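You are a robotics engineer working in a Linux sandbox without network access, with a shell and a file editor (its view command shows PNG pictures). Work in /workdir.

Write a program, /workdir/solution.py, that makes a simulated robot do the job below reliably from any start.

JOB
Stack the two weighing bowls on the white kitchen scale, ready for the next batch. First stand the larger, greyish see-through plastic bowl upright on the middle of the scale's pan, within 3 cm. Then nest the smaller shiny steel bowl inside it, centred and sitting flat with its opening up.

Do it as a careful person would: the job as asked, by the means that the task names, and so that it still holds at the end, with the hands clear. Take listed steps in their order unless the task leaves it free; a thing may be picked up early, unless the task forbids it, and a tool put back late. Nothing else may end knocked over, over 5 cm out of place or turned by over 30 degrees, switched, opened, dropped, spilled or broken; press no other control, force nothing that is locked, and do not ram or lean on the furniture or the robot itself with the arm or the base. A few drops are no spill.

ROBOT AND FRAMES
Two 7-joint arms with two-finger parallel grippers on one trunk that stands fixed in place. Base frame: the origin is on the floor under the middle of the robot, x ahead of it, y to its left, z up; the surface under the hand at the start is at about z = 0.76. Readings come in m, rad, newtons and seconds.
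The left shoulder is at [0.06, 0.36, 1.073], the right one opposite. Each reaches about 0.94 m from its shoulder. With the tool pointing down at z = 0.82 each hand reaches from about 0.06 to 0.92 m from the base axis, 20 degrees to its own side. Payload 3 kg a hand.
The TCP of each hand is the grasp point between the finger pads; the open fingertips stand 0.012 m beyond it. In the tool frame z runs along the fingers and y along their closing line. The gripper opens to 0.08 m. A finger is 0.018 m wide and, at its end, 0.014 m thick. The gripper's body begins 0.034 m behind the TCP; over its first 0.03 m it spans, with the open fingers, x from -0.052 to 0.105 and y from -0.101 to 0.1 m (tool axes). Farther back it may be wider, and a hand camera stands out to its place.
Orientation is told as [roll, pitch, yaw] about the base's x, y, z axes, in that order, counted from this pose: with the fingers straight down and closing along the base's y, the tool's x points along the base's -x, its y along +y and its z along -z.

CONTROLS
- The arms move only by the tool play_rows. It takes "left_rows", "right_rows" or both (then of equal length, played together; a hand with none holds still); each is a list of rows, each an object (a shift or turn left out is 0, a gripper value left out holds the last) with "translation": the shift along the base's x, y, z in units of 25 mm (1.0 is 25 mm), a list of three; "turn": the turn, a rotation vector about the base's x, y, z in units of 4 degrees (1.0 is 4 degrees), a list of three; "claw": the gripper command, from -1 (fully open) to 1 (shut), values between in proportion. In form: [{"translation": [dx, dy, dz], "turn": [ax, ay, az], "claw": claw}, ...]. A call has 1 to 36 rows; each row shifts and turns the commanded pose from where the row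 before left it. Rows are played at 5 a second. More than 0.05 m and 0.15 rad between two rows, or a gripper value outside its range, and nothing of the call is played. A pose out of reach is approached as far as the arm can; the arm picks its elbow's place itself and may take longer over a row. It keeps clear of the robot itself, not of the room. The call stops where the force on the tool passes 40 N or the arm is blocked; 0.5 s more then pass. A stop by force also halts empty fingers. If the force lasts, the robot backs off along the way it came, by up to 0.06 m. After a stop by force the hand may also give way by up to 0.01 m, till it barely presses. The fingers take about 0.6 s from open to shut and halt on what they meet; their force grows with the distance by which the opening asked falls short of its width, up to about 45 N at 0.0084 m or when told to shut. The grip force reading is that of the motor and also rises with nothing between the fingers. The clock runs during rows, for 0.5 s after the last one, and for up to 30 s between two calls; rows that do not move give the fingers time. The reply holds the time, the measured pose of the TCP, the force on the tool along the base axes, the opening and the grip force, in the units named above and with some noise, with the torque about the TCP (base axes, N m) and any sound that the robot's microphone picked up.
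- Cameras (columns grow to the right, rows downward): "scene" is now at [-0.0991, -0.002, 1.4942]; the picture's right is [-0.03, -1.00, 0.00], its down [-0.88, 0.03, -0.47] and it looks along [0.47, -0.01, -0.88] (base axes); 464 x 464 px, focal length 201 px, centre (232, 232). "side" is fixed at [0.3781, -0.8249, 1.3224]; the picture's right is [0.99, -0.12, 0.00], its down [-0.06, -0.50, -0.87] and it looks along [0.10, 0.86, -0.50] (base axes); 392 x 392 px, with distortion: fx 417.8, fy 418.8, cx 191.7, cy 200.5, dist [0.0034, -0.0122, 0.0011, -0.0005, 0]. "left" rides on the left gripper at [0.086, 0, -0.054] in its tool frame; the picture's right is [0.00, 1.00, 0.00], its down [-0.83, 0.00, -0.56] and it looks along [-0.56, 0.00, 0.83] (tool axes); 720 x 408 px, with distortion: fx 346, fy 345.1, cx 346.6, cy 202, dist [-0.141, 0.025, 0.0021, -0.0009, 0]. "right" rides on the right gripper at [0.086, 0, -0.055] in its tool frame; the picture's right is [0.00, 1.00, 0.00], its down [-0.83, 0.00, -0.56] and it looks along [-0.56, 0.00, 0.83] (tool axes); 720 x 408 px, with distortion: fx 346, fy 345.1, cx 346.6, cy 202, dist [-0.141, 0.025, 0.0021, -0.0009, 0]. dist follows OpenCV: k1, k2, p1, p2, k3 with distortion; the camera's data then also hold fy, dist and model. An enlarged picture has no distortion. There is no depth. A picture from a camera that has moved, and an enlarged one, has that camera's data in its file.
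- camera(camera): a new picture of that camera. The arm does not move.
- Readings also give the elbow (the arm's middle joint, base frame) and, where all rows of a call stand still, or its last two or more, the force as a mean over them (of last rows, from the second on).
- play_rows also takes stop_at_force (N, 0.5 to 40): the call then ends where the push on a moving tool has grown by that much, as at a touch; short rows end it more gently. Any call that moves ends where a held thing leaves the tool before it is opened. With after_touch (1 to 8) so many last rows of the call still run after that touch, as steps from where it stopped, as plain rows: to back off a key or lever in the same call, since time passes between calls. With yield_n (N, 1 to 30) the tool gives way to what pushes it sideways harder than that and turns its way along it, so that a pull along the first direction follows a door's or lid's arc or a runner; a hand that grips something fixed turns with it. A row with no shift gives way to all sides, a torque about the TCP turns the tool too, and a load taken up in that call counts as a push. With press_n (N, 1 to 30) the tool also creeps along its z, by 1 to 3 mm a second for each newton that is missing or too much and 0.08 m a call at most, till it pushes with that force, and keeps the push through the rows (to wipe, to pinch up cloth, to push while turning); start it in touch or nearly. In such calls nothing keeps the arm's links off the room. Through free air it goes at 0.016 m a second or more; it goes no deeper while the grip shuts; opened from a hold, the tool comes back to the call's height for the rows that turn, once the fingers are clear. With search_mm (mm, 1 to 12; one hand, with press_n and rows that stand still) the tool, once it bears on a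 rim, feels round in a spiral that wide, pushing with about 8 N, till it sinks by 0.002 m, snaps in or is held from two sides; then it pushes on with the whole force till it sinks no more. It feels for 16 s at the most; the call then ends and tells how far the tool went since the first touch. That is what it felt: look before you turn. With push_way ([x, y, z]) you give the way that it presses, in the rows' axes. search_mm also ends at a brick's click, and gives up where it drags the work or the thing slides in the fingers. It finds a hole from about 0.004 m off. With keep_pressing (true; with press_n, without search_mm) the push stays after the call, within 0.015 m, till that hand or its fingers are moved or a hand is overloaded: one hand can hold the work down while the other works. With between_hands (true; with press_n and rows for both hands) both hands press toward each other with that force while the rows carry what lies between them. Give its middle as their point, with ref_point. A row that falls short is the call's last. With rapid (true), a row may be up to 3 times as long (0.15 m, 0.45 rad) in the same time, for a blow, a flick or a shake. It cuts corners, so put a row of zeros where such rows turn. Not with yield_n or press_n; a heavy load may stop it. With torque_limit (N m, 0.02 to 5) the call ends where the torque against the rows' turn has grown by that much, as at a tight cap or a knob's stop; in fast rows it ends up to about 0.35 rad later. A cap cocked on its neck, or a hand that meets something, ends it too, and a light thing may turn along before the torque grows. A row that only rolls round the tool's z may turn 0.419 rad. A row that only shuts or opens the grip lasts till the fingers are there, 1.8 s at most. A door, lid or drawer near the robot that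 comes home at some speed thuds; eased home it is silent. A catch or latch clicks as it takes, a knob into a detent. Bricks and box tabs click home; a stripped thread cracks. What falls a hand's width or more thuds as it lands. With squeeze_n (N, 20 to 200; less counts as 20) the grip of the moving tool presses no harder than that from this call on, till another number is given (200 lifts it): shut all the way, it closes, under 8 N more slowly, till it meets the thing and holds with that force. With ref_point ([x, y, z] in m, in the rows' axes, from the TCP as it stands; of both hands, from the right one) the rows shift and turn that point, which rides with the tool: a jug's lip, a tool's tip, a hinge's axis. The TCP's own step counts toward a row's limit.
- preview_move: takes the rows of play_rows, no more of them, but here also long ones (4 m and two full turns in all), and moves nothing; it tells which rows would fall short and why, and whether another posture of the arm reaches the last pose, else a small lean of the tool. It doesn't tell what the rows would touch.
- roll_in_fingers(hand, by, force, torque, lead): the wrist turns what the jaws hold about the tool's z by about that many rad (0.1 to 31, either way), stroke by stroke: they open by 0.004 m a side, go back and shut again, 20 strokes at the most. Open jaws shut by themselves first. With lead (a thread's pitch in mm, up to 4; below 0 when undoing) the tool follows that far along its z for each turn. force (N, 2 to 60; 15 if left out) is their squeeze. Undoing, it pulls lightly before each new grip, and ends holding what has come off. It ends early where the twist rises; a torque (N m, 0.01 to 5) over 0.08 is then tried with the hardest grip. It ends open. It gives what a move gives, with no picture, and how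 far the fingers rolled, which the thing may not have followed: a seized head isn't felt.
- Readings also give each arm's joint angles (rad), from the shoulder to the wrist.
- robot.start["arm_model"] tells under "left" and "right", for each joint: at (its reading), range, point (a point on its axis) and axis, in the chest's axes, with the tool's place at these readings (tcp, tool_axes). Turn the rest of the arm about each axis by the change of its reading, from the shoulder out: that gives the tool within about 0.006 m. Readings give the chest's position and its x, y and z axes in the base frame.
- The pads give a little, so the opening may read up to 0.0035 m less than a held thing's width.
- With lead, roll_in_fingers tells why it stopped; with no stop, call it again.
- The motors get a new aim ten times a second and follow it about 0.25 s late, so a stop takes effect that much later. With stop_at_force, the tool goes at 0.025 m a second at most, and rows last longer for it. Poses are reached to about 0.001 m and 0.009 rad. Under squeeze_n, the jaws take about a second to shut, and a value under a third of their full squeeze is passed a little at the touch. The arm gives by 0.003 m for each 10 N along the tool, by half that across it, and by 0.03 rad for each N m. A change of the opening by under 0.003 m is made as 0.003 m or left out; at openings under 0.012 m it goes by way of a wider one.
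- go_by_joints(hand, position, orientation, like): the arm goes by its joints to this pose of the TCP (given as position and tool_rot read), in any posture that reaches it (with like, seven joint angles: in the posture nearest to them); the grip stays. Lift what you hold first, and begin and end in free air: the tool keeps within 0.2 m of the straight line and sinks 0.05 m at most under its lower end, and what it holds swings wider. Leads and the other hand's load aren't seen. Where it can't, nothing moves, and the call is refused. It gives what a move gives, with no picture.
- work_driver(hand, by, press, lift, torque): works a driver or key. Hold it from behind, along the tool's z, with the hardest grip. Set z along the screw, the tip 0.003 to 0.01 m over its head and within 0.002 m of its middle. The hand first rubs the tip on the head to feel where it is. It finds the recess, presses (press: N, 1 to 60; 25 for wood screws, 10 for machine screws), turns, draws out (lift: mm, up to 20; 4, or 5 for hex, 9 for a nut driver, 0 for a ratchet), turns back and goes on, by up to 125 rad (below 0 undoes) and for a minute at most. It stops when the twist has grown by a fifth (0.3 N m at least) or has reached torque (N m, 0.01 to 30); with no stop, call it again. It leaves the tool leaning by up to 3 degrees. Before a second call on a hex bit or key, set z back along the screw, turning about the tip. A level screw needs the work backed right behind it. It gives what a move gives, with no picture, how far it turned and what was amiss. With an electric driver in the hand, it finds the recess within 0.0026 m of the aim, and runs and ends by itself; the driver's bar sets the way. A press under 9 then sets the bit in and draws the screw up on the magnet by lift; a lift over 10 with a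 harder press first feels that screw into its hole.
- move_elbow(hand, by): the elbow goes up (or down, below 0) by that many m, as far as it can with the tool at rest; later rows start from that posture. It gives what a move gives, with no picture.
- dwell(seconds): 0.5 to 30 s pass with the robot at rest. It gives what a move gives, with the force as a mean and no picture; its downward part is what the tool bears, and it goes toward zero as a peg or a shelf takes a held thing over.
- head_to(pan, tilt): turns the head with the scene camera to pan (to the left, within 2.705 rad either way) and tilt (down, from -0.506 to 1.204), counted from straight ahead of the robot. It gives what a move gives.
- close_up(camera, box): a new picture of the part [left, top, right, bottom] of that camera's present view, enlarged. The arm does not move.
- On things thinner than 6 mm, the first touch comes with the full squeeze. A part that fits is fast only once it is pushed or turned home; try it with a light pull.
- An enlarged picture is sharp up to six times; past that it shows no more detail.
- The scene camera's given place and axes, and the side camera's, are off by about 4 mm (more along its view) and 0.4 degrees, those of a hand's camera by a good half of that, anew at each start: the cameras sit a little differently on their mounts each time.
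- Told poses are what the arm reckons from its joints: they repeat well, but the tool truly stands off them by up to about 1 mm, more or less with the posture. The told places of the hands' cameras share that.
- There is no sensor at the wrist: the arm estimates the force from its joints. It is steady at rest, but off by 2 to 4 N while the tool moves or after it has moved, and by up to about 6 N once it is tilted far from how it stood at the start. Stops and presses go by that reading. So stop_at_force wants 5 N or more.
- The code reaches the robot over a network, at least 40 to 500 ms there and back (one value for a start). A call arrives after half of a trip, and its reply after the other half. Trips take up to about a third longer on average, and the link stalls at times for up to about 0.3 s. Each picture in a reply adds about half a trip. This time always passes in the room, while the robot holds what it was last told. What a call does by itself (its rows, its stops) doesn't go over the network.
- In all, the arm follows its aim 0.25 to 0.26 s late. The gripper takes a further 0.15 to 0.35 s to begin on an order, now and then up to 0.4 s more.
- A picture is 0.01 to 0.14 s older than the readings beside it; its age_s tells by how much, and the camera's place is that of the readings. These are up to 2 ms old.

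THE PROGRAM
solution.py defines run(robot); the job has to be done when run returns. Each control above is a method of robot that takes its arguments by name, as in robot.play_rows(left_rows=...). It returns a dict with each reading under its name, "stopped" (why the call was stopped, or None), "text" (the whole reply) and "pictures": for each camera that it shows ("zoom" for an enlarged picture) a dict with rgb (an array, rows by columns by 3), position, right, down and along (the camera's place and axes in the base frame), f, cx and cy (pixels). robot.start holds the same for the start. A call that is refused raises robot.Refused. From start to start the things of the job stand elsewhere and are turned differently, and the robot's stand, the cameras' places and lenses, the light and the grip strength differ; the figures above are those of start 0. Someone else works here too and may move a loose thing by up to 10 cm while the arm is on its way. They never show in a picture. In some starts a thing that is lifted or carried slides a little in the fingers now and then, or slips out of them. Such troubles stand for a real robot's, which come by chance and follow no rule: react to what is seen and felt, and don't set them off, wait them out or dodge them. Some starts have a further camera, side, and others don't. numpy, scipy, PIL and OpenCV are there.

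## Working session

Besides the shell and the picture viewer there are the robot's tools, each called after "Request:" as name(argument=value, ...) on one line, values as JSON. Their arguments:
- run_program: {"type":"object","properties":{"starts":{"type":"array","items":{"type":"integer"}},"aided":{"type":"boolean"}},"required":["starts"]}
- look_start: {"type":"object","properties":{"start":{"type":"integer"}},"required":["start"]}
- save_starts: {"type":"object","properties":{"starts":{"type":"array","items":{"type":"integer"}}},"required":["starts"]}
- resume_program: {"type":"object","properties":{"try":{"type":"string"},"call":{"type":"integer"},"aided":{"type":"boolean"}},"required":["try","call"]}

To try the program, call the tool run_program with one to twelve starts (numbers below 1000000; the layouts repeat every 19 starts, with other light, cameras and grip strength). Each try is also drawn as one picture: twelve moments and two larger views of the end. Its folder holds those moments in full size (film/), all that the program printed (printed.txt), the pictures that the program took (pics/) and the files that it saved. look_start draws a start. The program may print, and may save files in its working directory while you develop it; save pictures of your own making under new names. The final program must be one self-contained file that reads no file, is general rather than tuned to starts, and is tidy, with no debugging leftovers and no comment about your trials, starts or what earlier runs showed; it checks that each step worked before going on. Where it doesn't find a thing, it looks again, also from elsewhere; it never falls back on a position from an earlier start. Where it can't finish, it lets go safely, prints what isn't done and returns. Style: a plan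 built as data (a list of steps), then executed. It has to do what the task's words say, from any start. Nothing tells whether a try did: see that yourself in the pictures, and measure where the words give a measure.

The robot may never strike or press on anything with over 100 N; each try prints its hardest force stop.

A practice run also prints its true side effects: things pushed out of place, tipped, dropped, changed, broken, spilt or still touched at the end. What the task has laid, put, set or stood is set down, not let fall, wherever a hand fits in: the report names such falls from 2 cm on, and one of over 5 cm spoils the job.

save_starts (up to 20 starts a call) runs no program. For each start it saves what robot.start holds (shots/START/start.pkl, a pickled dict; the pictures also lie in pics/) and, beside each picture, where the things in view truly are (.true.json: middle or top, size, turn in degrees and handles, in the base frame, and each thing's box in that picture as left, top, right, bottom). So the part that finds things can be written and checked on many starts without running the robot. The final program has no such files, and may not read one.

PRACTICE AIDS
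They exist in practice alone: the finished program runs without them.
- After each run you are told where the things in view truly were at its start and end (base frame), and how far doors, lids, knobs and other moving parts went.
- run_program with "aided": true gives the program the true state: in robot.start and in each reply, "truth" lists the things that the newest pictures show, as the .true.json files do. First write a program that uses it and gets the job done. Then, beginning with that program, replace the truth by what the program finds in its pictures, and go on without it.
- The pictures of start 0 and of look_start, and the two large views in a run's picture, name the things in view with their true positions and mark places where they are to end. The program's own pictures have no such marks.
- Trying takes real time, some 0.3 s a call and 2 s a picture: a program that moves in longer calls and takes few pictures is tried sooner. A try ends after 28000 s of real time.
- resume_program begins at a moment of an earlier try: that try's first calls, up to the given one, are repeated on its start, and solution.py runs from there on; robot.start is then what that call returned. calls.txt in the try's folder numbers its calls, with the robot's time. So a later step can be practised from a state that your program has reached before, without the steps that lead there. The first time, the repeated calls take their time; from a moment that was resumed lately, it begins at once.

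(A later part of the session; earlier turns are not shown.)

Request:
run_program(starts=[13,15,16,17,18,1,7,10], aided=true)

```text
start 13: the program ran to its end; ended at 277 s after 177 calls; force stops 0; side effects: none; picture: runs/008_start13/film.png
truly, at the start (base frame, m): plastic bowl middle [0.346, -0.164, 0.79], turned -141.0 degrees; kitchen scale pan top [0.668, -0.3, 0.778], turned -90.0 degrees; steel bowl middle [0.358, 0.287, 0.785], turned 126.0 degrees; punch lever middle [0.687, 0.2, 0.799], turned to -0.0 degrees (shut 0.0, open 22.0); label card middle [0.625, 0.085, 0.761], its own corners [[0.586, 0.111, 0.761], [0.615, 0.039, 0.76], [0.664, 0.059, 0.76], [0.634, 0.131, 0.761]], 100% lying open; sachet offcut middle [0.629, 0.172, 0.761], its own corners [[0.605, 0.179, 0.761], [0.615, 0.151, 0.761], [0.652, 0.164, 0.761], [0.642, 0.193, 0.761]], 100% lying open; label card middle [0.55, 0.105, 0.761], its own corners [[0.533, 0.148, 0.76], [0.516, 0.072, 0.76], [0.567, 0.061, 0.76], [0.584, 0.138, 0.76]], 100% lying open; hole punch middle [0.69, 0.2, 0.77], turned -90.0 degrees; label card middle [0.63, -0.01, 0.762], its own corners [[0.608, 0.031, 0.76], [0.6, -0.046, 0.76], [0.652, -0.051, 0.76], [0.66, 0.026, 0.76]], 100% lying open; spice jar middle [0.81, 0.208, 1.38], turned -90.0 degrees; label card middle [0.55, 0.005, 0.761], its own corners [[0.515, 0.036, 0.76], [0.534, -0.039, 0.76], [0.585, -0.026, 0.76], [0.566, 0.049, 0.76]], 100% lying open; folded label card middle [0.55, 0.24, 0.765], its own corners [[0.539, 0.279, 0.774], [0.545, 0.201, 0.774], [0.541, 0.201, 0.761], [0.536, 0.278, 0.761]], 62% lying open; kitchen scale tare button middle [0.564, -0.355, 0.779], slid to -0.0 (shut 0.0, open 0.002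); stapler arm middle [0.671, 0.33, 0.8], turned to -0.0 degrees (shut 0.0, open 4.0); spice jar middle [0.81, 0.271, 1.38], turned -90.0 degrees; staple magazine middle [0.671, 0.33, 0.785], turned to -0.0 degrees (shut 0.0, open 7.0)
truly, at the end (base frame, m): plastic bowl middle [0.664, -0.304, 0.808], turned -143.0 degrees; kitchen scale pan top [0.668, -0.3, 0.778], turned -90.0 degrees; steel bowl middle [0.358, 0.287, 0.785], turned 126.0 degrees; sachet strip middle [0.555, 0.582, 0.761], its own corners [[0.557, 0.703, 0.761], [0.527, 0.7, 0.761], [0.552, 0.462, 0.762], [0.582, 0.465, 0.761]], 100% lying open; sachet strip middle [0.575, 0.533, 0.764], its own corners [[0.607, 0.649, 0.761], [0.577, 0.654, 0.764], [0.544, 0.417, 0.761], [0.574, 0.412, 0.761]], 100% lying open; sachet strip middle [0.589, 0.551, 0.763], its own corners [[0.567, 0.67, 0.762], [0.538, 0.661, 0.763], [0.611, 0.433, 0.762], [0.64, 0.442, 0.762]], 100% lying open; sachet strip middle [0.611, 0.572, 0.761], its own corners [[0.68, 0.671, 0.761], [0.654, 0.685, 0.761], [0.541, 0.473, 0.761], [0.568, 0.459, 0.761]], 100% lying open; sachet strip middle [0.623, 0.603, 0.763], its own corners [[0.708, 0.689, 0.761], [0.684, 0.707, 0.761], [0.537, 0.518, 0.761], [0.561, 0.499, 0.763]], 100% lying open; sachet strip middle [0.624, 0.576, 0.763], its own corners [[0.548, 0.67, 0.762], [0.527, 0.649, 0.762], [0.699, 0.482, 0.762], [0.72, 0.504, 0.761]], 100% lying open; flat pouch middle [0.59, 0.745, 0.76], its own corners [[0.53, 0.773, 0.76], [0.53, 0.718, 0.76], [0.65, 0.717, 0.76], [0.65, 0.772, 0.76]], 100% lying open; sachet strip middle [0.622, 0.522, 0.762], its own corners [[0.713, 0.601, 0.762], [0.691, 0.621, 0.762], [0.531, 0.443, 0.761], [0.553, 0.423, 0.761]], 100% lying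 open; sachet strip middle [0.639, 0.594, 0.762], its own corners [[0.633, 0.715, 0.762], [0.604, 0.709, 0.762], [0.645, 0.474, 0.761], [0.675, 0.479, 0.763]], 100% lying open; sachet strip middle [0.629, 0.541, 0.761], its own corners [[0.578, 0.651, 0.761], [0.553, 0.635, 0.761], [0.68, 0.432, 0.762], [0.705, 0.448, 0.762]], 100% lying open; sachet strip middle [0.637, 0.513, 0.765], its own corners [[0.58, 0.619, 0.767], [0.556, 0.601, 0.765], [0.696, 0.407, 0.761], [0.72, 0.425, 0.761]], 100% lying open; sachet strip middle [0.652, 0.536, 0.763], its own corners [[0.699, 0.646, 0.762], [0.671, 0.655, 0.762], [0.605, 0.425, 0.761], [0.634, 0.417, 0.761]], 100% lying open; flat pouch middle [0.59, 0.815, 0.76], its own corners [[0.528, 0.838, 0.76], [0.532, 0.784, 0.76], [0.652, 0.792, 0.76], [0.648, 0.847, 0.76]], 100% lying open
truly, parts that move: punch lever turns from 0 (shut) to 22 (open) degrees: -0 at the start, -0 to -0 on the way, -0 at the end; kitchen scale tare button slides from 0 (shut) to 2 (open) mm: -0 at the start, -0 to -0 on the way, -0 at the end; stapler arm turns from 0 (shut) to 4 (open) degrees: -0 at the start, -0 to -0 on the way, -0 at the end; staple magazine turns from 0 (shut) to 7 (open) degrees: -0 at the start, -0 to -0 on the way, -0 at the end

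start 15: the program ran to its end; ended at 94 s after 58 calls; force stops 0; side effects: none; picture: runs/008_start15/film.png
truly, at the start (base frame, m): plastic bowl middle [0.377, -0.172, 0.79], turned -175.0 degrees; kitchen scale pan top [0.668, -0.25, 0.778], turned -90.0 degrees; steel bowl middle [0.389, 0.205, 0.785], turned -147.0 degrees; label card middle [0.55, 0.155, 0.761], its own corners [[0.533, 0.198, 0.76], [0.516, 0.122, 0.76], [0.567, 0.111, 0.76], [0.584, 0.188, 0.76]], 100% lying open; label card middle [0.55, 0.055, 0.761], its own corners [[0.515, 0.086, 0.76], [0.534, 0.011, 0.76], [0.585, 0.024, 0.76], [0.566, 0.099, 0.76]], 100% lying open; label card middle [0.625, 0.135, 0.761], its own corners [[0.586, 0.161, 0.761], [0.615, 0.089, 0.76], [0.664, 0.109, 0.76], [0.634, 0.181, 0.761]], 100% lying open; label card middle [0.63, 0.04, 0.762], its own corners [[0.608, 0.081, 0.76], [0.6, 0.004, 0.76], [0.652, -0.001, 0.76], [0.66, 0.076, 0.76]], 100% lying open; kitchen scale tare button middle [0.564, -0.305, 0.779], slid to -0.0 (shut 0.0, open 0.002); punch lever middle [0.687, 0.25, 0.799], turned to -0.0 degrees (shut 0.0, open 22.0); sachet offcut middle [0.629, 0.222, 0.761], its own corners [[0.605, 0.229, 0.761], [0.615, 0.201, 0.761], [0.652, 0.214, 0.761], [0.642, 0.243, 0.761]], 100% lying open; punch pins middle [0.681, 0.25, 0.795], slid to -0.0 (shut 0.0, open 0.008); label card middle [0.555, -0.038, 0.762], its own corners [[0.544, 0.007, 0.76], [0.517, -0.066, 0.76], [0.566, -0.083, 0.76], [0.593, -0.01, 0.76]], 100% lying open; folded label card middle [0.55, 0.29, 0.765], its own corners [[0.539, 0.329, 0.774], [0.545, 0.251, 0.774], [0.541, 0.251, 0.761], [0.536, 0.328, 0.761]], 62% lying open; kitchen scale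 middle [0.65, -0.25, 0.769], turned -90.0 degrees; hole punch middle [0.69, 0.25, 0.77], turned -90.0 degrees; label card middle [0.632, -0.055, 0.761], its own corners [[0.599, -0.022, 0.76], [0.614, -0.098, 0.76], [0.665, -0.088, 0.76], [0.65, -0.012, 0.76]], 100% lying open
truly, at the end (base frame, m): plastic bowl middle [0.663, -0.26, 0.808], turned 165.0 degrees; kitchen scale pan top [0.668, -0.25, 0.778], turned -90.0 degrees; steel bowl middle [0.664, -0.259, 0.81], turned -172.0 degrees; sachet strip middle [0.555, 0.632, 0.761], its own corners [[0.557, 0.753, 0.761], [0.527, 0.75, 0.761], [0.552, 0.512, 0.762], [0.582, 0.515, 0.761]], 100% lying open; sachet strip middle [0.575, 0.583, 0.764], its own corners [[0.607, 0.699, 0.761], [0.577, 0.704, 0.764], [0.544, 0.467, 0.761], [0.574, 0.462, 0.761]], 100% lying open; sachet strip middle [0.589, 0.601, 0.763], its own corners [[0.567, 0.72, 0.762], [0.538, 0.711, 0.763], [0.611, 0.483, 0.762], [0.64, 0.492, 0.762]], 100% lying open; sachet strip middle [0.611, 0.622, 0.761], its own corners [[0.68, 0.721, 0.761], [0.654, 0.735, 0.761], [0.541, 0.523, 0.761], [0.568, 0.509, 0.761]], 100% lying open; sachet strip middle [0.624, 0.626, 0.763], its own corners [[0.548, 0.72, 0.762], [0.527, 0.699, 0.762], [0.699, 0.532, 0.762], [0.72, 0.554, 0.761]], 100% lying open; sachet strip middle [0.623, 0.653, 0.763], its own corners [[0.708, 0.739, 0.761], [0.684, 0.757, 0.761], [0.537, 0.568, 0.761], [0.561, 0.549, 0.763]], 100% lying open; sachet strip middle [0.622, 0.572, 0.762], its own corners [[0.713, 0.651, 0.762], [0.691, 0.671, 0.762], [0.531, 0.493, 0.761], [0.553, 0.473, 0.761]], 100% lying open; sachet strip middle [0.629, 0.591, 0.761], its own corners [[0.578, 0.701, 0.761], [0.553, 0.685, 0.761], [0.68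, 0.482, 0.762], [0.705, 0.498, 0.762]], 100% lying open; sachet strip middle [0.637, 0.563, 0.765], its own corners [[0.58, 0.669, 0.767], [0.556, 0.651, 0.765], [0.696, 0.457, 0.761], [0.72, 0.475, 0.761]], 100% lying open; sachet strip middle [0.639, 0.644, 0.762], its own corners [[0.633, 0.765, 0.762], [0.604, 0.759, 0.762], [0.645, 0.524, 0.761], [0.675, 0.529, 0.763]], 100% lying open; sachet strip middle [0.652, 0.586, 0.763], its own corners [[0.699, 0.696, 0.762], [0.671, 0.705, 0.762], [0.605, 0.475, 0.761], [0.634, 0.467, 0.761]], 100% lying open; flat pouch middle [0.59, 0.795, 0.76], its own corners [[0.53, 0.823, 0.76], [0.53, 0.768, 0.76], [0.65, 0.767, 0.76], [0.65, 0.822, 0.76]], 100% lying open; folded label card middle [0.551, 0.398, 0.765], its own corners [[0.538, 0.435, 0.774], [0.549, 0.358, 0.774], [0.545, 0.358, 0.762], [0.534, 0.435, 0.762]], 61% lying open
truly, parts that move: kitchen scale tare button slides from 0 (shut) to 2 (open) mm: -0 at the start, -0 to -0 on the way, -0 at the end; punch lever turns from 0 (shut) to 22 (open) degrees: -0 at the start, -0 to -0 on the way, -0 at the end; punch pins slides from 0 (shut) to 8 (open) mm: -0 at the start, -0 to -0 on the way, -0 at the end; stapler arm turns from 0 (shut) to 4 (open) degrees: -0 at the start, -0 to -0 on the way, -0 at the end

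start 16: the program ran to its end; ended at 235 s after 94 calls; force stops 0; side effects: none; picture: runs/008_start16/film.png
truly, at the start (base frame, m): plastic bowl middle [0.409, -0.042, 0.79], turned -45.0 degrees; kitchen scale pan top [0.718, -0.25, 0.778], turned -90.0 degrees; steel bowl middle [0.364, 0.318, 0.785], turned -178.0 degrees; punch lever middle [0.737, 0.25, 0.799], turned to -0.0 degrees (shut 0.0, open 22.0); punch pins middle [0.731, 0.25, 0.795], slid to -0.0 (shut 0.0, open 0.008); folded label card middle [0.6, 0.29, 0.765], its own corners [[0.59, 0.328, 0.774], [0.595, 0.251, 0.774], [0.591, 0.25, 0.761], [0.586, 0.328, 0.761]], 62% lying open; marker pen middle [0.61, -0.12, 0.769], turned -172.0 degrees; label card middle [0.6, 0.155, 0.761], its own corners [[0.583, 0.198, 0.76], [0.567, 0.122, 0.76], [0.617, 0.111, 0.76], [0.634, 0.187, 0.76]], 100% lying open; sachet offcut middle [0.679, 0.221, 0.761], its own corners [[0.655, 0.229, 0.761], [0.665, 0.201, 0.761], [0.703, 0.214, 0.761], [0.692, 0.242, 0.761]], 100% lying open; kitchen scale tare button middle [0.614, -0.305, 0.779], slid to -0.0 (shut 0.0, open 0.002); label card middle [0.675, 0.135, 0.761], its own corners [[0.636, 0.161, 0.761], [0.666, 0.089, 0.76], [0.714, 0.108, 0.76], [0.685, 0.181, 0.761]], 100% lying open; hole punch middle [0.74, 0.25, 0.77], turned -90.0 degrees; stapler arm middle [0.721, 0.38, 0.8], turned to -0.0 degrees (shut 0.0, open 4.0); label card middle [0.605, -0.038, 0.762], its own corners [[0.594, 0.007, 0.76], [0.567, -0.066, 0.76], [0.616, -0.084, 0.76], [0.643, -0.011, 0.76]], 100% lying open; staple magazine middle [0.721, 0.38, 0.785], turned to -0.0 degrees (shut 0.0, open 7.0); label card middle [0.6, 0.055, 0.761],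 its own corners [[0.565, 0.086, 0.76], [0.584, 0.011, 0.76], [0.635, 0.023, 0.76], [0.616, 0.099, 0.76]], 100% lying open
truly, at the end (base frame, m): plastic bowl middle [0.715, -0.254, 0.808], turned -66.0 degrees; kitchen scale pan top [0.718, -0.25, 0.778], turned -90.0 degrees; steel bowl middle [0.364, 0.318, 0.785], turned -178.0 degrees; sachet strip middle [0.605, 0.632, 0.761], its own corners [[0.607, 0.753, 0.761], [0.577, 0.75, 0.761], [0.602, 0.511, 0.762], [0.632, 0.514, 0.761]], 100% lying open; sachet strip middle [0.625, 0.583, 0.764], its own corners [[0.657, 0.699, 0.761], [0.627, 0.703, 0.764], [0.594, 0.466, 0.761], [0.624, 0.462, 0.761]], 100% lying open; sachet strip middle [0.64, 0.601, 0.763], its own corners [[0.617, 0.72, 0.762], [0.588, 0.71, 0.763], [0.661, 0.483, 0.762], [0.69, 0.491, 0.762]], 100% lying open; sachet strip middle [0.661, 0.622, 0.761], its own corners [[0.731, 0.721, 0.761], [0.704, 0.735, 0.761], [0.592, 0.523, 0.761], [0.618, 0.509, 0.761]], 100% lying open; sachet strip middle [0.674, 0.626, 0.763], its own corners [[0.599, 0.72, 0.762], [0.578, 0.699, 0.762], [0.75, 0.532, 0.762], [0.77, 0.554, 0.761]], 100% lying open; sachet strip middle [0.673, 0.653, 0.763], its own corners [[0.758, 0.738, 0.761], [0.735, 0.757, 0.761], [0.588, 0.568, 0.761], [0.611, 0.549, 0.763]], 100% lying open; sachet strip middle [0.672, 0.572, 0.762], its own corners [[0.763, 0.651, 0.762], [0.741, 0.671, 0.762], [0.581, 0.493, 0.761], [0.603, 0.473, 0.761]], 100% lying open; sachet strip middle [0.679, 0.591, 0.761], its own corners [[0.629, 0.701, 0.761], [0.603, 0.685, 0.761], [0.73, 0.481, 0.762], [0.756, 0.497, 0.762]], 100% lying open; sachet strip middle [0.688, 0.563, 0.765], its own corners [[0.63, 0.668, 0.767], [0.606, 0.651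, 0.765], [0.746, 0.457, 0.761], [0.77, 0.475, 0.761]], 100% lying open; sachet strip middle [0.69, 0.644, 0.762], its own corners [[0.684, 0.764, 0.762], [0.654, 0.759, 0.762], [0.696, 0.523, 0.761], [0.725, 0.528, 0.763]], 100% lying open; folded label card middle [0.601, 0.398, 0.765], its own corners [[0.588, 0.435, 0.774], [0.599, 0.358, 0.774], [0.595, 0.357, 0.762], [0.584, 0.434, 0.762]], 61% lying open; flat pouch middle [0.64, 0.795, 0.76], its own corners [[0.58, 0.822, 0.76], [0.58, 0.767, 0.76], [0.7, 0.767, 0.76], [0.7, 0.822, 0.76]], 100% lying open; sachet strip middle [0.702, 0.586, 0.763], its own corners [[0.75, 0.696, 0.762], [0.721, 0.704, 0.762], [0.655, 0.475, 0.761], [0.684, 0.467, 0.761]], 100% lying open
truly, parts that move: punch lever turns from 0 (shut) to 22 (open) degrees: -0 at the start, -0 to -0 on the way, -0 at the end; punch pins slides from 0 (shut) to 8 (open) mm: -0 at the start, -0 to -0 on the way, -0 at the end; kitchen scale tare button slides from 0 (shut) to 2 (open) mm: -0 at the start, -0 to -0 on the way, -0 at the end; stapler arm turns from 0 (shut) to 4 (open) degrees: -0 at the start, -0 to -0 on the way, -0 at the end; staple magazine turns from 0 (shut) to 7 (open) degrees: -0 at the start, -0 to -0 on the way, -0 at the end

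start 17: the program ran to its end; ended at 82 s after 53 calls; force stops 0; side effects: none; picture: runs/008_start17/film.png
truly, at the start (base frame, m): plastic bowl middle [0.366, -0.023, 0.79], turned -180.0 degrees; kitchen scale pan top [0.668, -0.25, 0.778], turned -90.0 degrees; steel bowl middle [0.419, 0.253, 0.785], turned 23.0 degrees; kitchen scale tare button middle [0.564, -0.305, 0.779], slid to -0.0 (shut 0.0, open 0.002); label card middle [0.55, 0.155, 0.761], its own corners [[0.533, 0.198, 0.76], [0.516, 0.122, 0.76], [0.567, 0.111, 0.76], [0.584, 0.188, 0.76]], 100% lying open; kitchen scale middle [0.65, -0.25, 0.769], turned -90.0 degrees; punch lever middle [0.687, 0.25, 0.799], turned to -0.0 degrees (shut 0.0, open 22.0); label card middle [0.625, 0.135, 0.761], its own corners [[0.586, 0.161, 0.761], [0.615, 0.089, 0.76], [0.664, 0.109, 0.76], [0.634, 0.181, 0.761]], 100% lying open; label card middle [0.55, 0.055, 0.761], its own corners [[0.515, 0.086, 0.76], [0.534, 0.011, 0.76], [0.585, 0.024, 0.76], [0.566, 0.099, 0.76]], 100% lying open; sachet offcut middle [0.629, 0.222, 0.761], its own corners [[0.605, 0.229, 0.761], [0.615, 0.201, 0.761], [0.652, 0.214, 0.761], [0.642, 0.243, 0.761]], 100% lying open; folded label card middle [0.55, 0.29, 0.765], its own corners [[0.539, 0.329, 0.774], [0.545, 0.251, 0.774], [0.541, 0.251, 0.761], [0.536, 0.328, 0.761]], 62% lying open; label card middle [0.63, 0.04, 0.762], its own corners [[0.608, 0.081, 0.76], [0.6, 0.004, 0.76], [0.652, -0.001, 0.76], [0.66, 0.076, 0.76]], 100% lying open; hole punch middle [0.69, 0.25, 0.77], turned -90.0 degrees; jar lid middle [0.89, -0.32, 0.869], turned -90.0 degrees; marker pen middle [0.56, -0.12, 0.769], turned -172.0 degrees; stapler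 arm middle [0.671, 0.38, 0.8], turned to -0.0 degrees (shut 0.0, open 4.0)
truly, at the end (base frame, m): plastic bowl middle [0.662, -0.264, 0.808], turned 161.0 degrees; kitchen scale pan top [0.668, -0.25, 0.778], turned -90.0 degrees; steel bowl middle [0.663, -0.261, 0.81], turned 3.0 degrees; sachet strip middle [0.555, 0.632, 0.761], its own corners [[0.557, 0.753, 0.761], [0.527, 0.75, 0.761], [0.552, 0.512, 0.762], [0.582, 0.515, 0.761]], 100% lying open; sachet strip middle [0.575, 0.583, 0.764], its own corners [[0.607, 0.699, 0.761], [0.577, 0.704, 0.764], [0.544, 0.467, 0.761], [0.574, 0.462, 0.761]], 100% lying open; sachet strip middle [0.589, 0.601, 0.763], its own corners [[0.567, 0.72, 0.762], [0.538, 0.711, 0.763], [0.611, 0.483, 0.762], [0.64, 0.492, 0.762]], 100% lying open; sachet strip middle [0.611, 0.622, 0.761], its own corners [[0.68, 0.721, 0.761], [0.654, 0.735, 0.761], [0.541, 0.523, 0.761], [0.568, 0.509, 0.761]], 100% lying open; sachet strip middle [0.624, 0.626, 0.763], its own corners [[0.548, 0.72, 0.762], [0.527, 0.699, 0.762], [0.699, 0.532, 0.762], [0.72, 0.554, 0.761]], 100% lying open; sachet strip middle [0.623, 0.653, 0.763], its own corners [[0.708, 0.739, 0.761], [0.684, 0.757, 0.761], [0.537, 0.568, 0.761], [0.561, 0.549, 0.763]], 100% lying open; sachet strip middle [0.622, 0.572, 0.762], its own corners [[0.713, 0.651, 0.762], [0.691, 0.671, 0.762], [0.531, 0.493, 0.761], [0.553, 0.473, 0.761]], 100% lying open; sachet strip middle [0.629, 0.591, 0.761], its own corners [[0.578, 0.701, 0.761], [0.553, 0.685, 0.761], [0.68, 0.482, 0.762], [0.705, 0.498, 0.762]], 100% lying open; sachet strip middle [0.637, 0.563, 0.765], its own corners [[0.58, 0.669, 0.767], [0.556, 0.651, 0.765], [0.696, 0.457, 0.761], [0.72, 0.475, 0.761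]], 100% lying open; sachet strip middle [0.639, 0.644, 0.762], its own corners [[0.633, 0.765, 0.762], [0.604, 0.759, 0.762], [0.645, 0.524, 0.761], [0.675, 0.529, 0.763]], 100% lying open; sachet strip middle [0.652, 0.586, 0.763], its own corners [[0.699, 0.696, 0.762], [0.671, 0.705, 0.762], [0.605, 0.475, 0.761], [0.634, 0.467, 0.761]], 100% lying open; flat pouch middle [0.59, 0.795, 0.76], its own corners [[0.53, 0.823, 0.76], [0.53, 0.768, 0.76], [0.65, 0.767, 0.76], [0.65, 0.822, 0.76]], 100% lying open; folded label card middle [0.551, 0.398, 0.765], its own corners [[0.538, 0.435, 0.774], [0.549, 0.358, 0.774], [0.545, 0.358, 0.762], [0.534, 0.435, 0.762]], 61% lying open
truly, parts that move: kitchen scale tare button slides from 0 (shut) to 2 (open) mm: -0 at the start, -0 to -0 on the way, -0 at the end; punch lever turns from 0 (shut) to 22 (open) degrees: -0 at the start, -0 to -0 on the way, -0 at the end; stapler arm turns from 0 (shut) to 4 (open) degrees: -0 at the start, -0 to -0 on the way, -0 at the end; staple magazine turns from 0 (shut) to 7 (open) degrees: -0 at the start, -0 to -0 on the way, -0 at the end; punch pins slides from 0 (shut) to 8 (open) mm: -0 at the start, -0 to -0 on the way, -0 at the end

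start 18: the program ran to its end; ended at 663 s after 349 calls; force stops 0; side effects: none; picture: runs/008_start18/film.png
truly, at the start (base frame, m): plastic bowl middle [0.323, -0.037, 0.79], turned -2.0 degrees; kitchen scale pan top [0.668, -0.25, 0.778], turned -90.0 degrees; steel bowl middle [0.452, 0.455, 0.785], turned 96.0 degrees; folded label card middle [0.55, 0.29, 0.765], its own corners [[0.539, 0.329, 0.774], [0.545, 0.251, 0.774], [0.541, 0.251, 0.761], [0.536, 0.328, 0.761]], 62% lying open; punch lever middle [0.687, 0.25, 0.799], turned to -0.0 degrees (shut 0.0, open 22.0); sachet offcut middle [0.629, 0.222, 0.761], its own corners [[0.605, 0.229, 0.761], [0.615, 0.201, 0.761], [0.652, 0.214, 0.761], [0.642, 0.243, 0.761]], 100% lying open; label card middle [0.55, 0.155, 0.761], its own corners [[0.533, 0.198, 0.76], [0.516, 0.122, 0.76], [0.567, 0.111, 0.76], [0.584, 0.188, 0.76]], 100% lying open; stapler arm middle [0.671, 0.38, 0.8], turned to -0.0 degrees (shut 0.0, open 4.0); folded label card middle [0.551, 0.398, 0.765], its own corners [[0.538, 0.435, 0.774], [0.549, 0.358, 0.774], [0.545, 0.358, 0.762], [0.534, 0.435, 0.762]], 61% lying open; staple magazine middle [0.671, 0.38, 0.785], turned to -0.0 degrees (shut 0.0, open 7.0); hole punch middle [0.69, 0.25, 0.77], turned -90.0 degrees; label card middle [0.625, 0.135, 0.761], its own corners [[0.586, 0.161, 0.761], [0.615, 0.089, 0.76], [0.664, 0.109, 0.76], [0.634, 0.181, 0.761]], 100% lying open; stapler middle [0.67, 0.38, 0.775], turned -180.0 degrees; kitchen scale middle [0.65, -0.25, 0.769], turned -90.0 degrees; label card middle [0.55, 0.055, 0.761], its own corners [[0.515, 0.086, 0.76], [0.534, 0.011, 0.76], [0.585, 0.024, 0.76], [0.566, 0.099, 0.76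]], 100% lying open; marker pen middle [0.56, -0.12, 0.769], turned -172.0 degrees
truly, at the end (base frame, m): plastic bowl middle [0.66, -0.246, 0.808], turned -24.0 degrees; kitchen scale pan top [0.668, -0.25, 0.778], turned -90.0 degrees; steel bowl middle [0.659, -0.247, 0.81], turned 121.0 degrees; sachet strip middle [0.555, 0.632, 0.761], its own corners [[0.557, 0.753, 0.761], [0.527, 0.75, 0.761], [0.552, 0.512, 0.762], [0.582, 0.515, 0.761]], 100% lying open; sachet strip middle [0.575, 0.583, 0.764], its own corners [[0.607, 0.699, 0.761], [0.577, 0.704, 0.764], [0.544, 0.467, 0.761], [0.574, 0.462, 0.761]], 100% lying open; sachet strip middle [0.589, 0.601, 0.763], its own corners [[0.567, 0.72, 0.762], [0.538, 0.711, 0.763], [0.611, 0.483, 0.762], [0.64, 0.492, 0.762]], 100% lying open; sachet strip middle [0.611, 0.622, 0.761], its own corners [[0.68, 0.721, 0.761], [0.654, 0.735, 0.761], [0.541, 0.523, 0.761], [0.568, 0.509, 0.761]], 100% lying open; sachet strip middle [0.624, 0.626, 0.763], its own corners [[0.548, 0.72, 0.762], [0.527, 0.699, 0.762], [0.699, 0.532, 0.762], [0.72, 0.554, 0.761]], 100% lying open; sachet strip middle [0.623, 0.653, 0.763], its own corners [[0.708, 0.739, 0.761], [0.684, 0.757, 0.761], [0.537, 0.568, 0.761], [0.561, 0.549, 0.763]], 100% lying open; sachet strip middle [0.622, 0.572, 0.762], its own corners [[0.713, 0.651, 0.762], [0.691, 0.671, 0.762], [0.531, 0.493, 0.761], [0.553, 0.473, 0.761]], 100% lying open; sachet strip middle [0.629, 0.591, 0.761], its own corners [[0.578, 0.701, 0.761], [0.553, 0.685, 0.761], [0.68, 0.482, 0.762], [0.705, 0.498, 0.762]], 100% lying open; sachet strip middle [0.637, 0.563, 0.765], its own corners [[0.58, 0.669, 0.767], [0.556, 0.651, 0.765], [0.696, 0.457, 0.761], [0.72,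 0.475, 0.761]], 100% lying open; sachet strip middle [0.639, 0.644, 0.762], its own corners [[0.633, 0.765, 0.762], [0.604, 0.759, 0.762], [0.645, 0.524, 0.761], [0.675, 0.529, 0.763]], 100% lying open; sachet strip middle [0.652, 0.586, 0.763], its own corners [[0.699, 0.696, 0.762], [0.671, 0.705, 0.762], [0.605, 0.475, 0.761], [0.634, 0.467, 0.761]], 100% lying open; flat pouch middle [0.59, 0.795, 0.76], its own corners [[0.53, 0.823, 0.76], [0.53, 0.768, 0.76], [0.65, 0.767, 0.76], [0.65, 0.822, 0.76]], 100% lying open; folded label card middle [0.551, 0.398, 0.765], its own corners [[0.538, 0.435, 0.774], [0.549, 0.358, 0.774], [0.545, 0.358, 0.762], [0.534, 0.435, 0.762]], 61% lying open
truly, parts that move: punch lever turns from 0 (shut) to 22 (open) degrees: -0 at the start, -0 to -0 on the way, -0 at the end; stapler arm turns from 0 (shut) to 4 (open) degrees: -0 at the start, -0 to -0 on the way, -0 at the end; staple magazine turns from 0 (shut) to 7 (open) degrees: -0 at the start, -0 to -0 on the way, -0 at the end; kitchen scale tare button slides from 0 (shut) to 2 (open) mm: -0 at the start, -0 to -0 on the way, -0 at the end; punch pins slides from 0 (shut) to 8 (open) mm: -0 at the start, -0 to -0 on the way, -0 at the end

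start 1: the program ran to its end; ended at 182 s after 94 calls; force stops 0; side effects: none; picture: runs/008_start1/film.png
truly, at the start (base frame, m): plastic bowl middle [0.359, 0.001, 0.79], turned 175.0 degrees; kitchen scale pan top [0.668, -0.2, 0.778], turned -90.0 degrees; steel bowl middle [0.436, 0.464, 0.785], turned 174.0 degrees; punch lever middle [0.687, 0.3, 0.799], turned to -0.0 degrees (shut 0.0, open 22.0); stapler arm middle [0.671, 0.43, 0.8], turned to -0.0 degrees (shut 0.0, open 4.0); hole punch middle [0.69, 0.3, 0.77], turned -90.0 degrees; sachet offcut middle [0.629, 0.272, 0.761], its own corners [[0.605, 0.279, 0.761], [0.615, 0.251, 0.761], [0.653, 0.264, 0.761], [0.642, 0.292, 0.761]], 100% lying open; staple magazine middle [0.671, 0.43, 0.785], turned to -0.0 degrees (shut 0.0, open 7.0); folded label card middle [0.55, 0.34, 0.765], its own corners [[0.54, 0.378, 0.774], [0.545, 0.301, 0.774], [0.541, 0.3, 0.761], [0.536, 0.378, 0.761]], 62% lying open; label card middle [0.625, 0.185, 0.761], its own corners [[0.586, 0.211, 0.761], [0.616, 0.139, 0.76], [0.664, 0.158, 0.76], [0.635, 0.231, 0.761]], 100% lying open; stapler middle [0.67, 0.43, 0.775], turned 180.0 degrees; label card middle [0.55, 0.205, 0.761], its own corners [[0.533, 0.248, 0.76], [0.517, 0.172, 0.76], [0.567, 0.161, 0.76], [0.584, 0.237, 0.76]], 100% lying open; folded label card middle [0.551, 0.448, 0.765], its own corners [[0.538, 0.485, 0.774], [0.549, 0.408, 0.774], [0.545, 0.407, 0.762], [0.534, 0.485, 0.762]], 61% lying open; staple box middle [0.8, 0.36, 0.767], turned -100.0 degrees; label card middle [0.55, 0.105, 0.761], its own corners [[0.515, 0.136, 0.76], [0.534, 0.061, 0.76], [0.585, 0.073, 0.76], [0.566, 0.149, 0.76]], 100% lying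 open; kitchen scale middle [0.65, -0.2, 0.769], turned -90.0 degrees
truly, at the end (base frame, m): plastic bowl middle [0.664, -0.201, 0.808], turned 158.0 degrees; kitchen scale pan top [0.668, -0.2, 0.778], turned -90.0 degrees; steel bowl middle [0.436, 0.464, 0.785], turned 174.0 degrees; sachet strip middle [0.555, 0.682, 0.761], its own corners [[0.557, 0.803, 0.761], [0.527, 0.8, 0.761], [0.552, 0.561, 0.762], [0.582, 0.565, 0.761]], 100% lying open; sachet strip middle [0.576, 0.633, 0.764], its own corners [[0.607, 0.749, 0.761], [0.578, 0.753, 0.764], [0.544, 0.516, 0.761], [0.574, 0.512, 0.761]], 100% lying open; sachet strip middle [0.59, 0.651, 0.763], its own corners [[0.567, 0.77, 0.762], [0.538, 0.76, 0.763], [0.611, 0.533, 0.762], [0.64, 0.541, 0.762]], 100% lying open; sachet strip middle [0.611, 0.672, 0.761], its own corners [[0.681, 0.771, 0.761], [0.654, 0.785, 0.761], [0.542, 0.573, 0.761], [0.568, 0.559, 0.761]], 100% lying open; folded label card middle [0.551, 0.448, 0.765], its own corners [[0.538, 0.485, 0.774], [0.549, 0.408, 0.774], [0.545, 0.407, 0.762], [0.534, 0.485, 0.762]], 61% lying open; sachet strip middle [0.622, 0.622, 0.762], its own corners [[0.714, 0.701, 0.762], [0.691, 0.721, 0.762], [0.531, 0.543, 0.761], [0.553, 0.523, 0.761]], 100% lying open; sachet strip middle [0.624, 0.676, 0.763], its own corners [[0.549, 0.77, 0.762], [0.528, 0.749, 0.762], [0.7, 0.582, 0.762], [0.721, 0.604, 0.761]], 100% lying open; sachet strip middle [0.629, 0.641, 0.761], its own corners [[0.579, 0.751, 0.761], [0.553, 0.735, 0.761], [0.68, 0.531, 0.762], [0.706, 0.547, 0.762]], 100% lying open; sachet strip middle [0.638, 0.613, 0.765], its own corners [[0.58, 0.719, 0.767], [0.556, 0.701, 0.765], [0.696, 0.507, 0.761], [0.72, 0.525, 0.761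]], 100% lying open; sachet strip middle [0.623, 0.703, 0.763], its own corners [[0.708, 0.788, 0.761], [0.685, 0.807, 0.761], [0.538, 0.618, 0.761], [0.561, 0.599, 0.763]], 100% lying open; sachet strip middle [0.64, 0.694, 0.762], its own corners [[0.634, 0.814, 0.762], [0.604, 0.809, 0.762], [0.646, 0.573, 0.761], [0.675, 0.578, 0.763]], 100% lying open; sachet strip middle [0.652, 0.636, 0.763], its own corners [[0.7, 0.746, 0.762], [0.671, 0.755, 0.762], [0.605, 0.525, 0.761], [0.634, 0.517, 0.761]], 100% lying open; flat pouch middle [0.59, 0.845, 0.76], its own corners [[0.53, 0.872, 0.76], [0.53, 0.817, 0.76], [0.65, 0.817, 0.76], [0.65, 0.872, 0.76]], 100% lying open
truly, parts that move: punch lever turns from 0 (shut) to 22 (open) degrees: -0 at the start, -0 to -0 on the way, -0 at the end; stapler arm turns from 0 (shut) to 4 (open) degrees: -0 at the start, -0 to -0 on the way, -0 at the end; staple magazine turns from 0 (shut) to 7 (open) degrees: -0 at the start, -0 to -0 on the way, -0 at the end; kitchen scale tare button slides from 0 (shut) to 2 (open) mm: -0 at the start, -0 to -0 on the way, -0 at the end

start 7: the program ran to its end; ended at 465 s after 236 calls; force stops 0; side effects: none; picture: runs/008_start7/film.png
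truly, at the start (base frame, m): plastic bowl middle [0.438, -0.061, 0.79], turned 77.0 degrees; kitchen scale pan top [0.768, -0.35, 0.778], turned -90.0 degrees; steel bowl middle [0.436, 0.201, 0.785], turned 72.0 degrees; folded label card middle [0.65, 0.19, 0.765], its own corners [[0.639, 0.229, 0.774], [0.645, 0.151, 0.774], [0.641, 0.151, 0.761], [0.636, 0.228, 0.761]], 62% lying open; label card middle [0.65, 0.055, 0.761], its own corners [[0.633, 0.098, 0.76], [0.616, 0.022, 0.76], [0.667, 0.011, 0.76], [0.684, 0.088, 0.76]], 100% lying open; kitchen scale tare button middle [0.664, -0.405, 0.779], slid to -0.0 (shut 0.0, open 0.002); marker pen middle [0.66, -0.22, 0.769], turned -172.0 degrees; folded label card middle [0.651, 0.298, 0.765], its own corners [[0.638, 0.335, 0.774], [0.649, 0.258, 0.774], [0.645, 0.258, 0.762], [0.634, 0.335, 0.762]], 61% lying open; sachet offcut middle [0.729, 0.122, 0.761], its own corners [[0.705, 0.129, 0.761], [0.715, 0.101, 0.761], [0.752, 0.114, 0.761], [0.742, 0.143, 0.761]], 100% lying open; label card middle [0.65, -0.045, 0.761], its own corners [[0.615, -0.014, 0.76], [0.634, -0.089, 0.76], [0.685, -0.076, 0.76], [0.666, -0.001, 0.76]], 100% lying open; punch pins middle [0.781, 0.15, 0.795], slid to -0.0 (shut 0.0, open 0.008); punch lever middle [0.787, 0.15, 0.799], turned to -0.0 degrees (shut 0.0, open 22.0); label card middle [0.725, 0.035, 0.761], its own corners [[0.686, 0.061, 0.761], [0.715, -0.011, 0.76], [0.764, 0.009, 0.76], [0.734, 0.081, 0.761]], 100% lying open; kitchen scale middle [0.75, -0.35, 0.769], turned -90.0 degrees; stapler arm middle [0.771, 0.28, 0.8], turned to -0.0 degrees (shut 0.0, open 4.0); label card middle [0.655, -0.138, 0.762], its own corners [[0.644, -0.093, 0.76], [0.617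, -0.166, 0.76], [0.666, -0.183, 0.76], [0.693, -0.11, 0.76]], 100% lying open
truly, at the end (base frame, m): plastic bowl middle [0.763, -0.362, 0.808], turned 59.0 degrees; kitchen scale pan top [0.768, -0.35, 0.778], turned -90.0 degrees; steel bowl middle [0.765, -0.36, 0.81], turned 56.0 degrees; sachet strip middle [0.655, 0.532, 0.761], its own corners [[0.657, 0.653, 0.761], [0.627, 0.65, 0.761], [0.652, 0.412, 0.762], [0.682, 0.415, 0.761]], 100% lying open; flat pouch middle [0.69, 0.695, 0.76], its own corners [[0.63, 0.723, 0.76], [0.63, 0.668, 0.76], [0.75, 0.667, 0.76], [0.75, 0.722, 0.76]], 100% lying open; sachet strip middle [0.675, 0.483, 0.764], its own corners [[0.707, 0.599, 0.761], [0.677, 0.604, 0.764], [0.644, 0.367, 0.761], [0.674, 0.362, 0.761]], 100% lying open; sachet strip middle [0.689, 0.501, 0.763], its own corners [[0.667, 0.62, 0.762], [0.638, 0.611, 0.763], [0.711, 0.383, 0.762], [0.74, 0.392, 0.762]], 100% lying open; kitchen scale tare button middle [0.664, -0.405, 0.779], slid to -0.0 (shut 0.0, open 0.002); flat pouch middle [0.69, 0.765, 0.76], its own corners [[0.628, 0.788, 0.76], [0.632, 0.734, 0.76], [0.752, 0.742, 0.76], [0.748, 0.797, 0.76]], 100% lying open; sachet strip middle [0.711, 0.522, 0.761], its own corners [[0.78, 0.621, 0.761], [0.754, 0.635, 0.761], [0.641, 0.423, 0.761], [0.668, 0.409, 0.761]], 100% lying open
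truly, parts that move: kitchen scale tare button slides from 0 (shut) to 2 (open) mm: -0 at the start, -0 to -0 on the way, -0 at the end; punch pins slides from 0 (shut) to 8 (open) mm: -0 at the start, -0 to -0 on the way, -0 at the end; punch lever turns from 0 (shut) to 22 (open) degrees: -0 at the start, -0 to -0 on the way, -0 at the end; stapler arm turns from 0 (shut) to 4 (open) degrees: -0 at the start, -0 to -0 on the way, -0 at the end; staple magazine turns from 0 (shut) to 7 (open) degrees: -0 at the start, -0 to -0 on the way, -0 at the end

start 10: the program ran to its end; ended at 88 s after 53 calls; force stops 0; side effects: none; picture: runs/008_start10/film.png
truly, at the start (base frame, m): plastic bowl middle [0.335, -0.033, 0.79], turned 89.0 degrees; kitchen scale pan top [0.618, -0.2, 0.778], turned -90.0 degrees; steel bowl middle [0.404, 0.499, 0.785], turned 82.0 degrees; punch lever middle [0.637, 0.3, 0.799], turned to -0.0 degrees (shut 0.0, open 22.0); punch pins middle [0.631, 0.3, 0.795], slid to -0.0 (shut 0.0, open 0.008); folded label card middle [0.5, 0.34, 0.765], its own corners [[0.49, 0.378, 0.774], [0.495, 0.301, 0.774], [0.491, 0.3, 0.761], [0.486, 0.378, 0.761]], 62% lying open; stapler arm middle [0.621, 0.43, 0.8], turned to -0.0 degrees (shut 0.0, open 4.0); sachet offcut middle [0.579, 0.272, 0.761], its own corners [[0.555, 0.279, 0.761], [0.565, 0.251, 0.761], [0.603, 0.264, 0.761], [0.592, 0.292, 0.761]], 100% lying open; label card middle [0.5, 0.205, 0.761], its own corners [[0.483, 0.248, 0.76], [0.467, 0.172, 0.76], [0.517, 0.161, 0.76], [0.534, 0.238, 0.76]], 100% lying open; hole punch middle [0.64, 0.3, 0.77], turned -90.0 degrees; staple magazine middle [0.621, 0.43, 0.785], turned to -0.0 degrees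 (shut 0.0, open 7.0); label card middle [0.575, 0.185, 0.761], its own corners [[0.536, 0.211, 0.761], [0.566, 0.139, 0.76], [0.614, 0.158, 0.76], [0.585, 0.231, 0.761]], 100% lying open; folded label card middle [0.501, 0.448, 0.765], its own corners [[0.488, 0.485, 0.774], [0.499, 0.408, 0.774], [0.495, 0.407, 0.762], [0.484, 0.485, 0.762]], 61% lying open; stapler middle [0.62, 0.43, 0.775], turned 180.0 degrees; kitchen scale middle [0.6, -0.2, 0.769], turned -90.0 degrees; jar lid middle [0.84, -0.27, 0.869], turned -90.0 degrees
truly, at the end (base frame, m): plastic bowl middle [0.614, -0.199, 0.808], turned 69.0 degrees; kitchen scale pan top [0.618, -0.2, 0.778], turned -90.0 degrees; steel bowl middle [0.612, -0.193, 0.81], turned 100.0 degrees; sachet strip middle [0.505, 0.682, 0.761], its own corners [[0.507, 0.803, 0.761], [0.477, 0.8, 0.761], [0.502, 0.561, 0.762], [0.532, 0.565, 0.761]], 100% lying open; sachet strip middle [0.526, 0.633, 0.764], its own corners [[0.557, 0.749, 0.761], [0.528, 0.753, 0.764], [0.494, 0.516, 0.761], [0.524, 0.512, 0.761]], 100% lying open; sachet strip middle [0.54, 0.651, 0.763], its own corners [[0.517, 0.77, 0.762], [0.488, 0.76, 0.763], [0.561, 0.533, 0.762], [0.59, 0.542, 0.762]], 100% lying open; sachet strip middle [0.561, 0.672, 0.761], its own corners [[0.631, 0.771, 0.761], [0.604, 0.785, 0.761], [0.492, 0.573, 0.761], [0.518, 0.559, 0.761]], 100% lying open; sachet strip middle [0.572, 0.622, 0.762], its own corners [[0.664, 0.701, 0.762], [0.641, 0.721, 0.762], [0.481, 0.543, 0.761], [0.503, 0.523, 0.761]], 100% lying open; sachet strip middle [0.574, 0.676, 0.763], its own corners [[0.499, 0.77, 0.762], [0.478, 0.749, 0.762], [0.65, 0.582, 0.762], [0.671, 0.604, 0.761]], 100% lying open; sachet strip middle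 [0.579, 0.641, 0.761], its own corners [[0.529, 0.751, 0.761], [0.503, 0.735, 0.761], [0.63, 0.531, 0.762], [0.656, 0.547, 0.762]], 100% lying open; sachet strip middle [0.588, 0.613, 0.765], its own corners [[0.53, 0.719, 0.767], [0.506, 0.701, 0.765], [0.646, 0.507, 0.761], [0.67, 0.525, 0.761]], 100% lying open; sachet strip middle [0.573, 0.703, 0.763], its own corners [[0.658, 0.788, 0.761], [0.635, 0.807, 0.761], [0.488, 0.618, 0.761], [0.511, 0.599, 0.763]], 100% lying open; folded label card middle [0.501, 0.448, 0.765], its own corners [[0.488, 0.485, 0.774], [0.499, 0.408, 0.774], [0.495, 0.407, 0.762], [0.484, 0.485, 0.762]], 61% lying open; sachet strip middle [0.602, 0.636, 0.763], its own corners [[0.65, 0.746, 0.762], [0.621, 0.755, 0.762], [0.555, 0.525, 0.761], [0.584, 0.517, 0.761]], 100% lying open; sachet strip middle [0.59, 0.694, 0.762], its own corners [[0.584, 0.814, 0.762], [0.554, 0.809, 0.762], [0.596, 0.573, 0.761], [0.625, 0.578, 0.763]], 100% lying open; sachet strip middle [0.645, 0.651, 0.761], its own corners [[0.665, 0.77, 0.761], [0.635, 0.771, 0.761], [0.626, 0.532, 0.761], [0.656, 0.531, 0.761]], 100% lying open
truly, parts that move: punch lever turns from 0 (shut) to 22 (open) degrees: -0 at the start, -0 to -0 on the way, -0 at the end; punch pins slides from 0 (shut) to 8 (open) mm: -0 at the start, -0 to -0 on the way, -0 at the end; stapler arm turns from 0 (shut) to 4 (open) degrees: -0 at the start, -0 to -0 on the way, -0 at the end; staple magazine turns from 0 (shut) to 7 (open) degrees: -0 at the start, -0 to -0 on the way, -0 at the end; kitchen scale tare button slides from 0 (shut) to 2 (open) mm: -0 at the start, -0 to -0 on the way, -0 at the end
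```

```bash
cd /workdir && for d in runs/008_*; do echo "$d: $(grep -h -E '^(Setback|Not done|Done)' $d/printed.txt | cut -c1-70 | sort | uniq -c | sed 's/  */ /g' | tr '\n' ';')"; done; grep -v '^ *$' runs/008_start1/printed.txt | cut -c1-170 | sed -n '18,36p'
```

```text
runs/008_start1:  1 Not done: find the scale and both bowls.; 1 Not done: nest the steel bowl in the plastic bowl, centred and flat.; 1 Not done: stand the plastic bowl on the middle of the pan.; 14 Setback: the scale is not where it was.;
runs/008_start10:  1 Done: the plastic bowl stands 2 mm from the pan's middle, the steel bo; 1 Setback: the steel bowl slipped out of the fingers.;
runs/008_start13:  1 Not done: find the scale and both bowls.; 1 Not done: nest the steel bowl in the plastic bowl, centred and flat.; 1 Not done: stand the plastic bowl on the middle of the pan.; 5 Setback: the plastic bowl does not lie in the hand as it should.; 1 Setback: the right hand did not arrive (out of reach).; 9 Setback: the scale is not where it was.;
runs/008_start15:  1 Done: the plastic bowl stands 10 mm from the pan's middle, the steel b; 2 Setback: the scale is not where it was.;
runs/008_start16:  1 Not done: find the scale and both bowls.; 1 Not done: nest the steel bowl in the plastic bowl, centred and flat.; 1 Not done: stand the plastic bowl on the middle of the pan.; 14 Setback: the scale is not where it was.;
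runs/008_start17:  1 Done: the plastic bowl stands 15 mm from the pan's middle, the steel b;
runs/008_start18:  1 Not done: find the scale and both bowls.; 1 Not done: nest the steel bowl in the plastic bowl, centred and flat.; 1 Not done: stand the plastic bowl on the middle of the pan.; 14 Setback: the scale is not where it was.;
runs/008_start7:  1 Not done: find the scale and both bowls.; 1 Not done: nest the steel bowl in the plastic bowl, centred and flat.; 1 Not done: stand the plastic bowl on the middle of the pan.; 1 Setback: cannot find the scale.; 12 Setback: the scale is not where it was.; 1 Setback: the steel bowl has been moved.;
  pic 07_carry_p t 30.8
    held [0.472, -0.073, 0.8] tilt 0.3 err [2.0, 2.0, -0.0] true tilt 0 rim [-0.5, 0.9, -7.3] w 0.0026 Fz -0.4 ['0.55/0.75 s0.47'] mount [0.0, 1.1, -3.3]
  pic 08_carry_p t 34.0
    held [0.664, -0.2, 0.8] tilt 0.5 err [1.0, 2.0, 0.0] true tilt 1 rim [-0.5, 1.0, -7.1] w 0.0026 Fz -0.2 ['0.79/0.73 s0.46'] mount [0.0, 1.1, -3.3]
    scale-over 0.86 seen 0.55 err [-1.0, 0.0, 2.0] true tilt 0
  pic 09_set_down_p t 36.3
    held [0.665, -0.2, 0.778] tilt 0.6 err [-0.0, 2.0, -0.0] true tilt 0 rim [-0.5, 0.1, -6.8] w 0.0026 Fz 0.0 ['0.75/0.74 s0.48'] mount [0.0, 1.1, -3.3]
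  pic 10_inspect_p t 42.0
    spot plastic bowl [0.662, -0.201, 0.779] tilt 0.0 err [-2.0, 0.0, 1.0] true tilt 0 ['0.81/0.80/0.84/0.84 s1.00', '0.80 s1.00']
    spot scale None ['0.60/0.60/0.37 s0.67', 'mark0.10', 'mark0.28']
Setback: the scale is not where it was.
Step: find the scale and both bowls.
  pic 11_find_p t 43.6
    spot scale [0.647, -0.198, 0.781] tilt 0.0 err [-3.0, 2.0, 3.0] true tilt 0 ['0.82/0.44/0.60 s1.00', 'mark0.75', 'mark0.21']
    spot plastic bowl [0.661, -0.2, 0.78] tilt 0.0 err [-3.0, 1.0, 3.0] true tilt 0 ['0.81/0.62/0.56/0.64 s1.00', '0.79 s1.00']
  pic 12_inspect_x t 46.0
    spot plastic bowl [0.663, -0.2, 0.78] tilt 0.0 err [-1.0, 1.0, 2.0] true tilt 0 ['0.81/0.81/0.83/0.36 s1.00', '0.81 s1.00']
    spot scale None ['0.39/0.60/0.31 s0.67', 'mark0.10', 'mark0.28']
Setback: the scale is not where it was.
```

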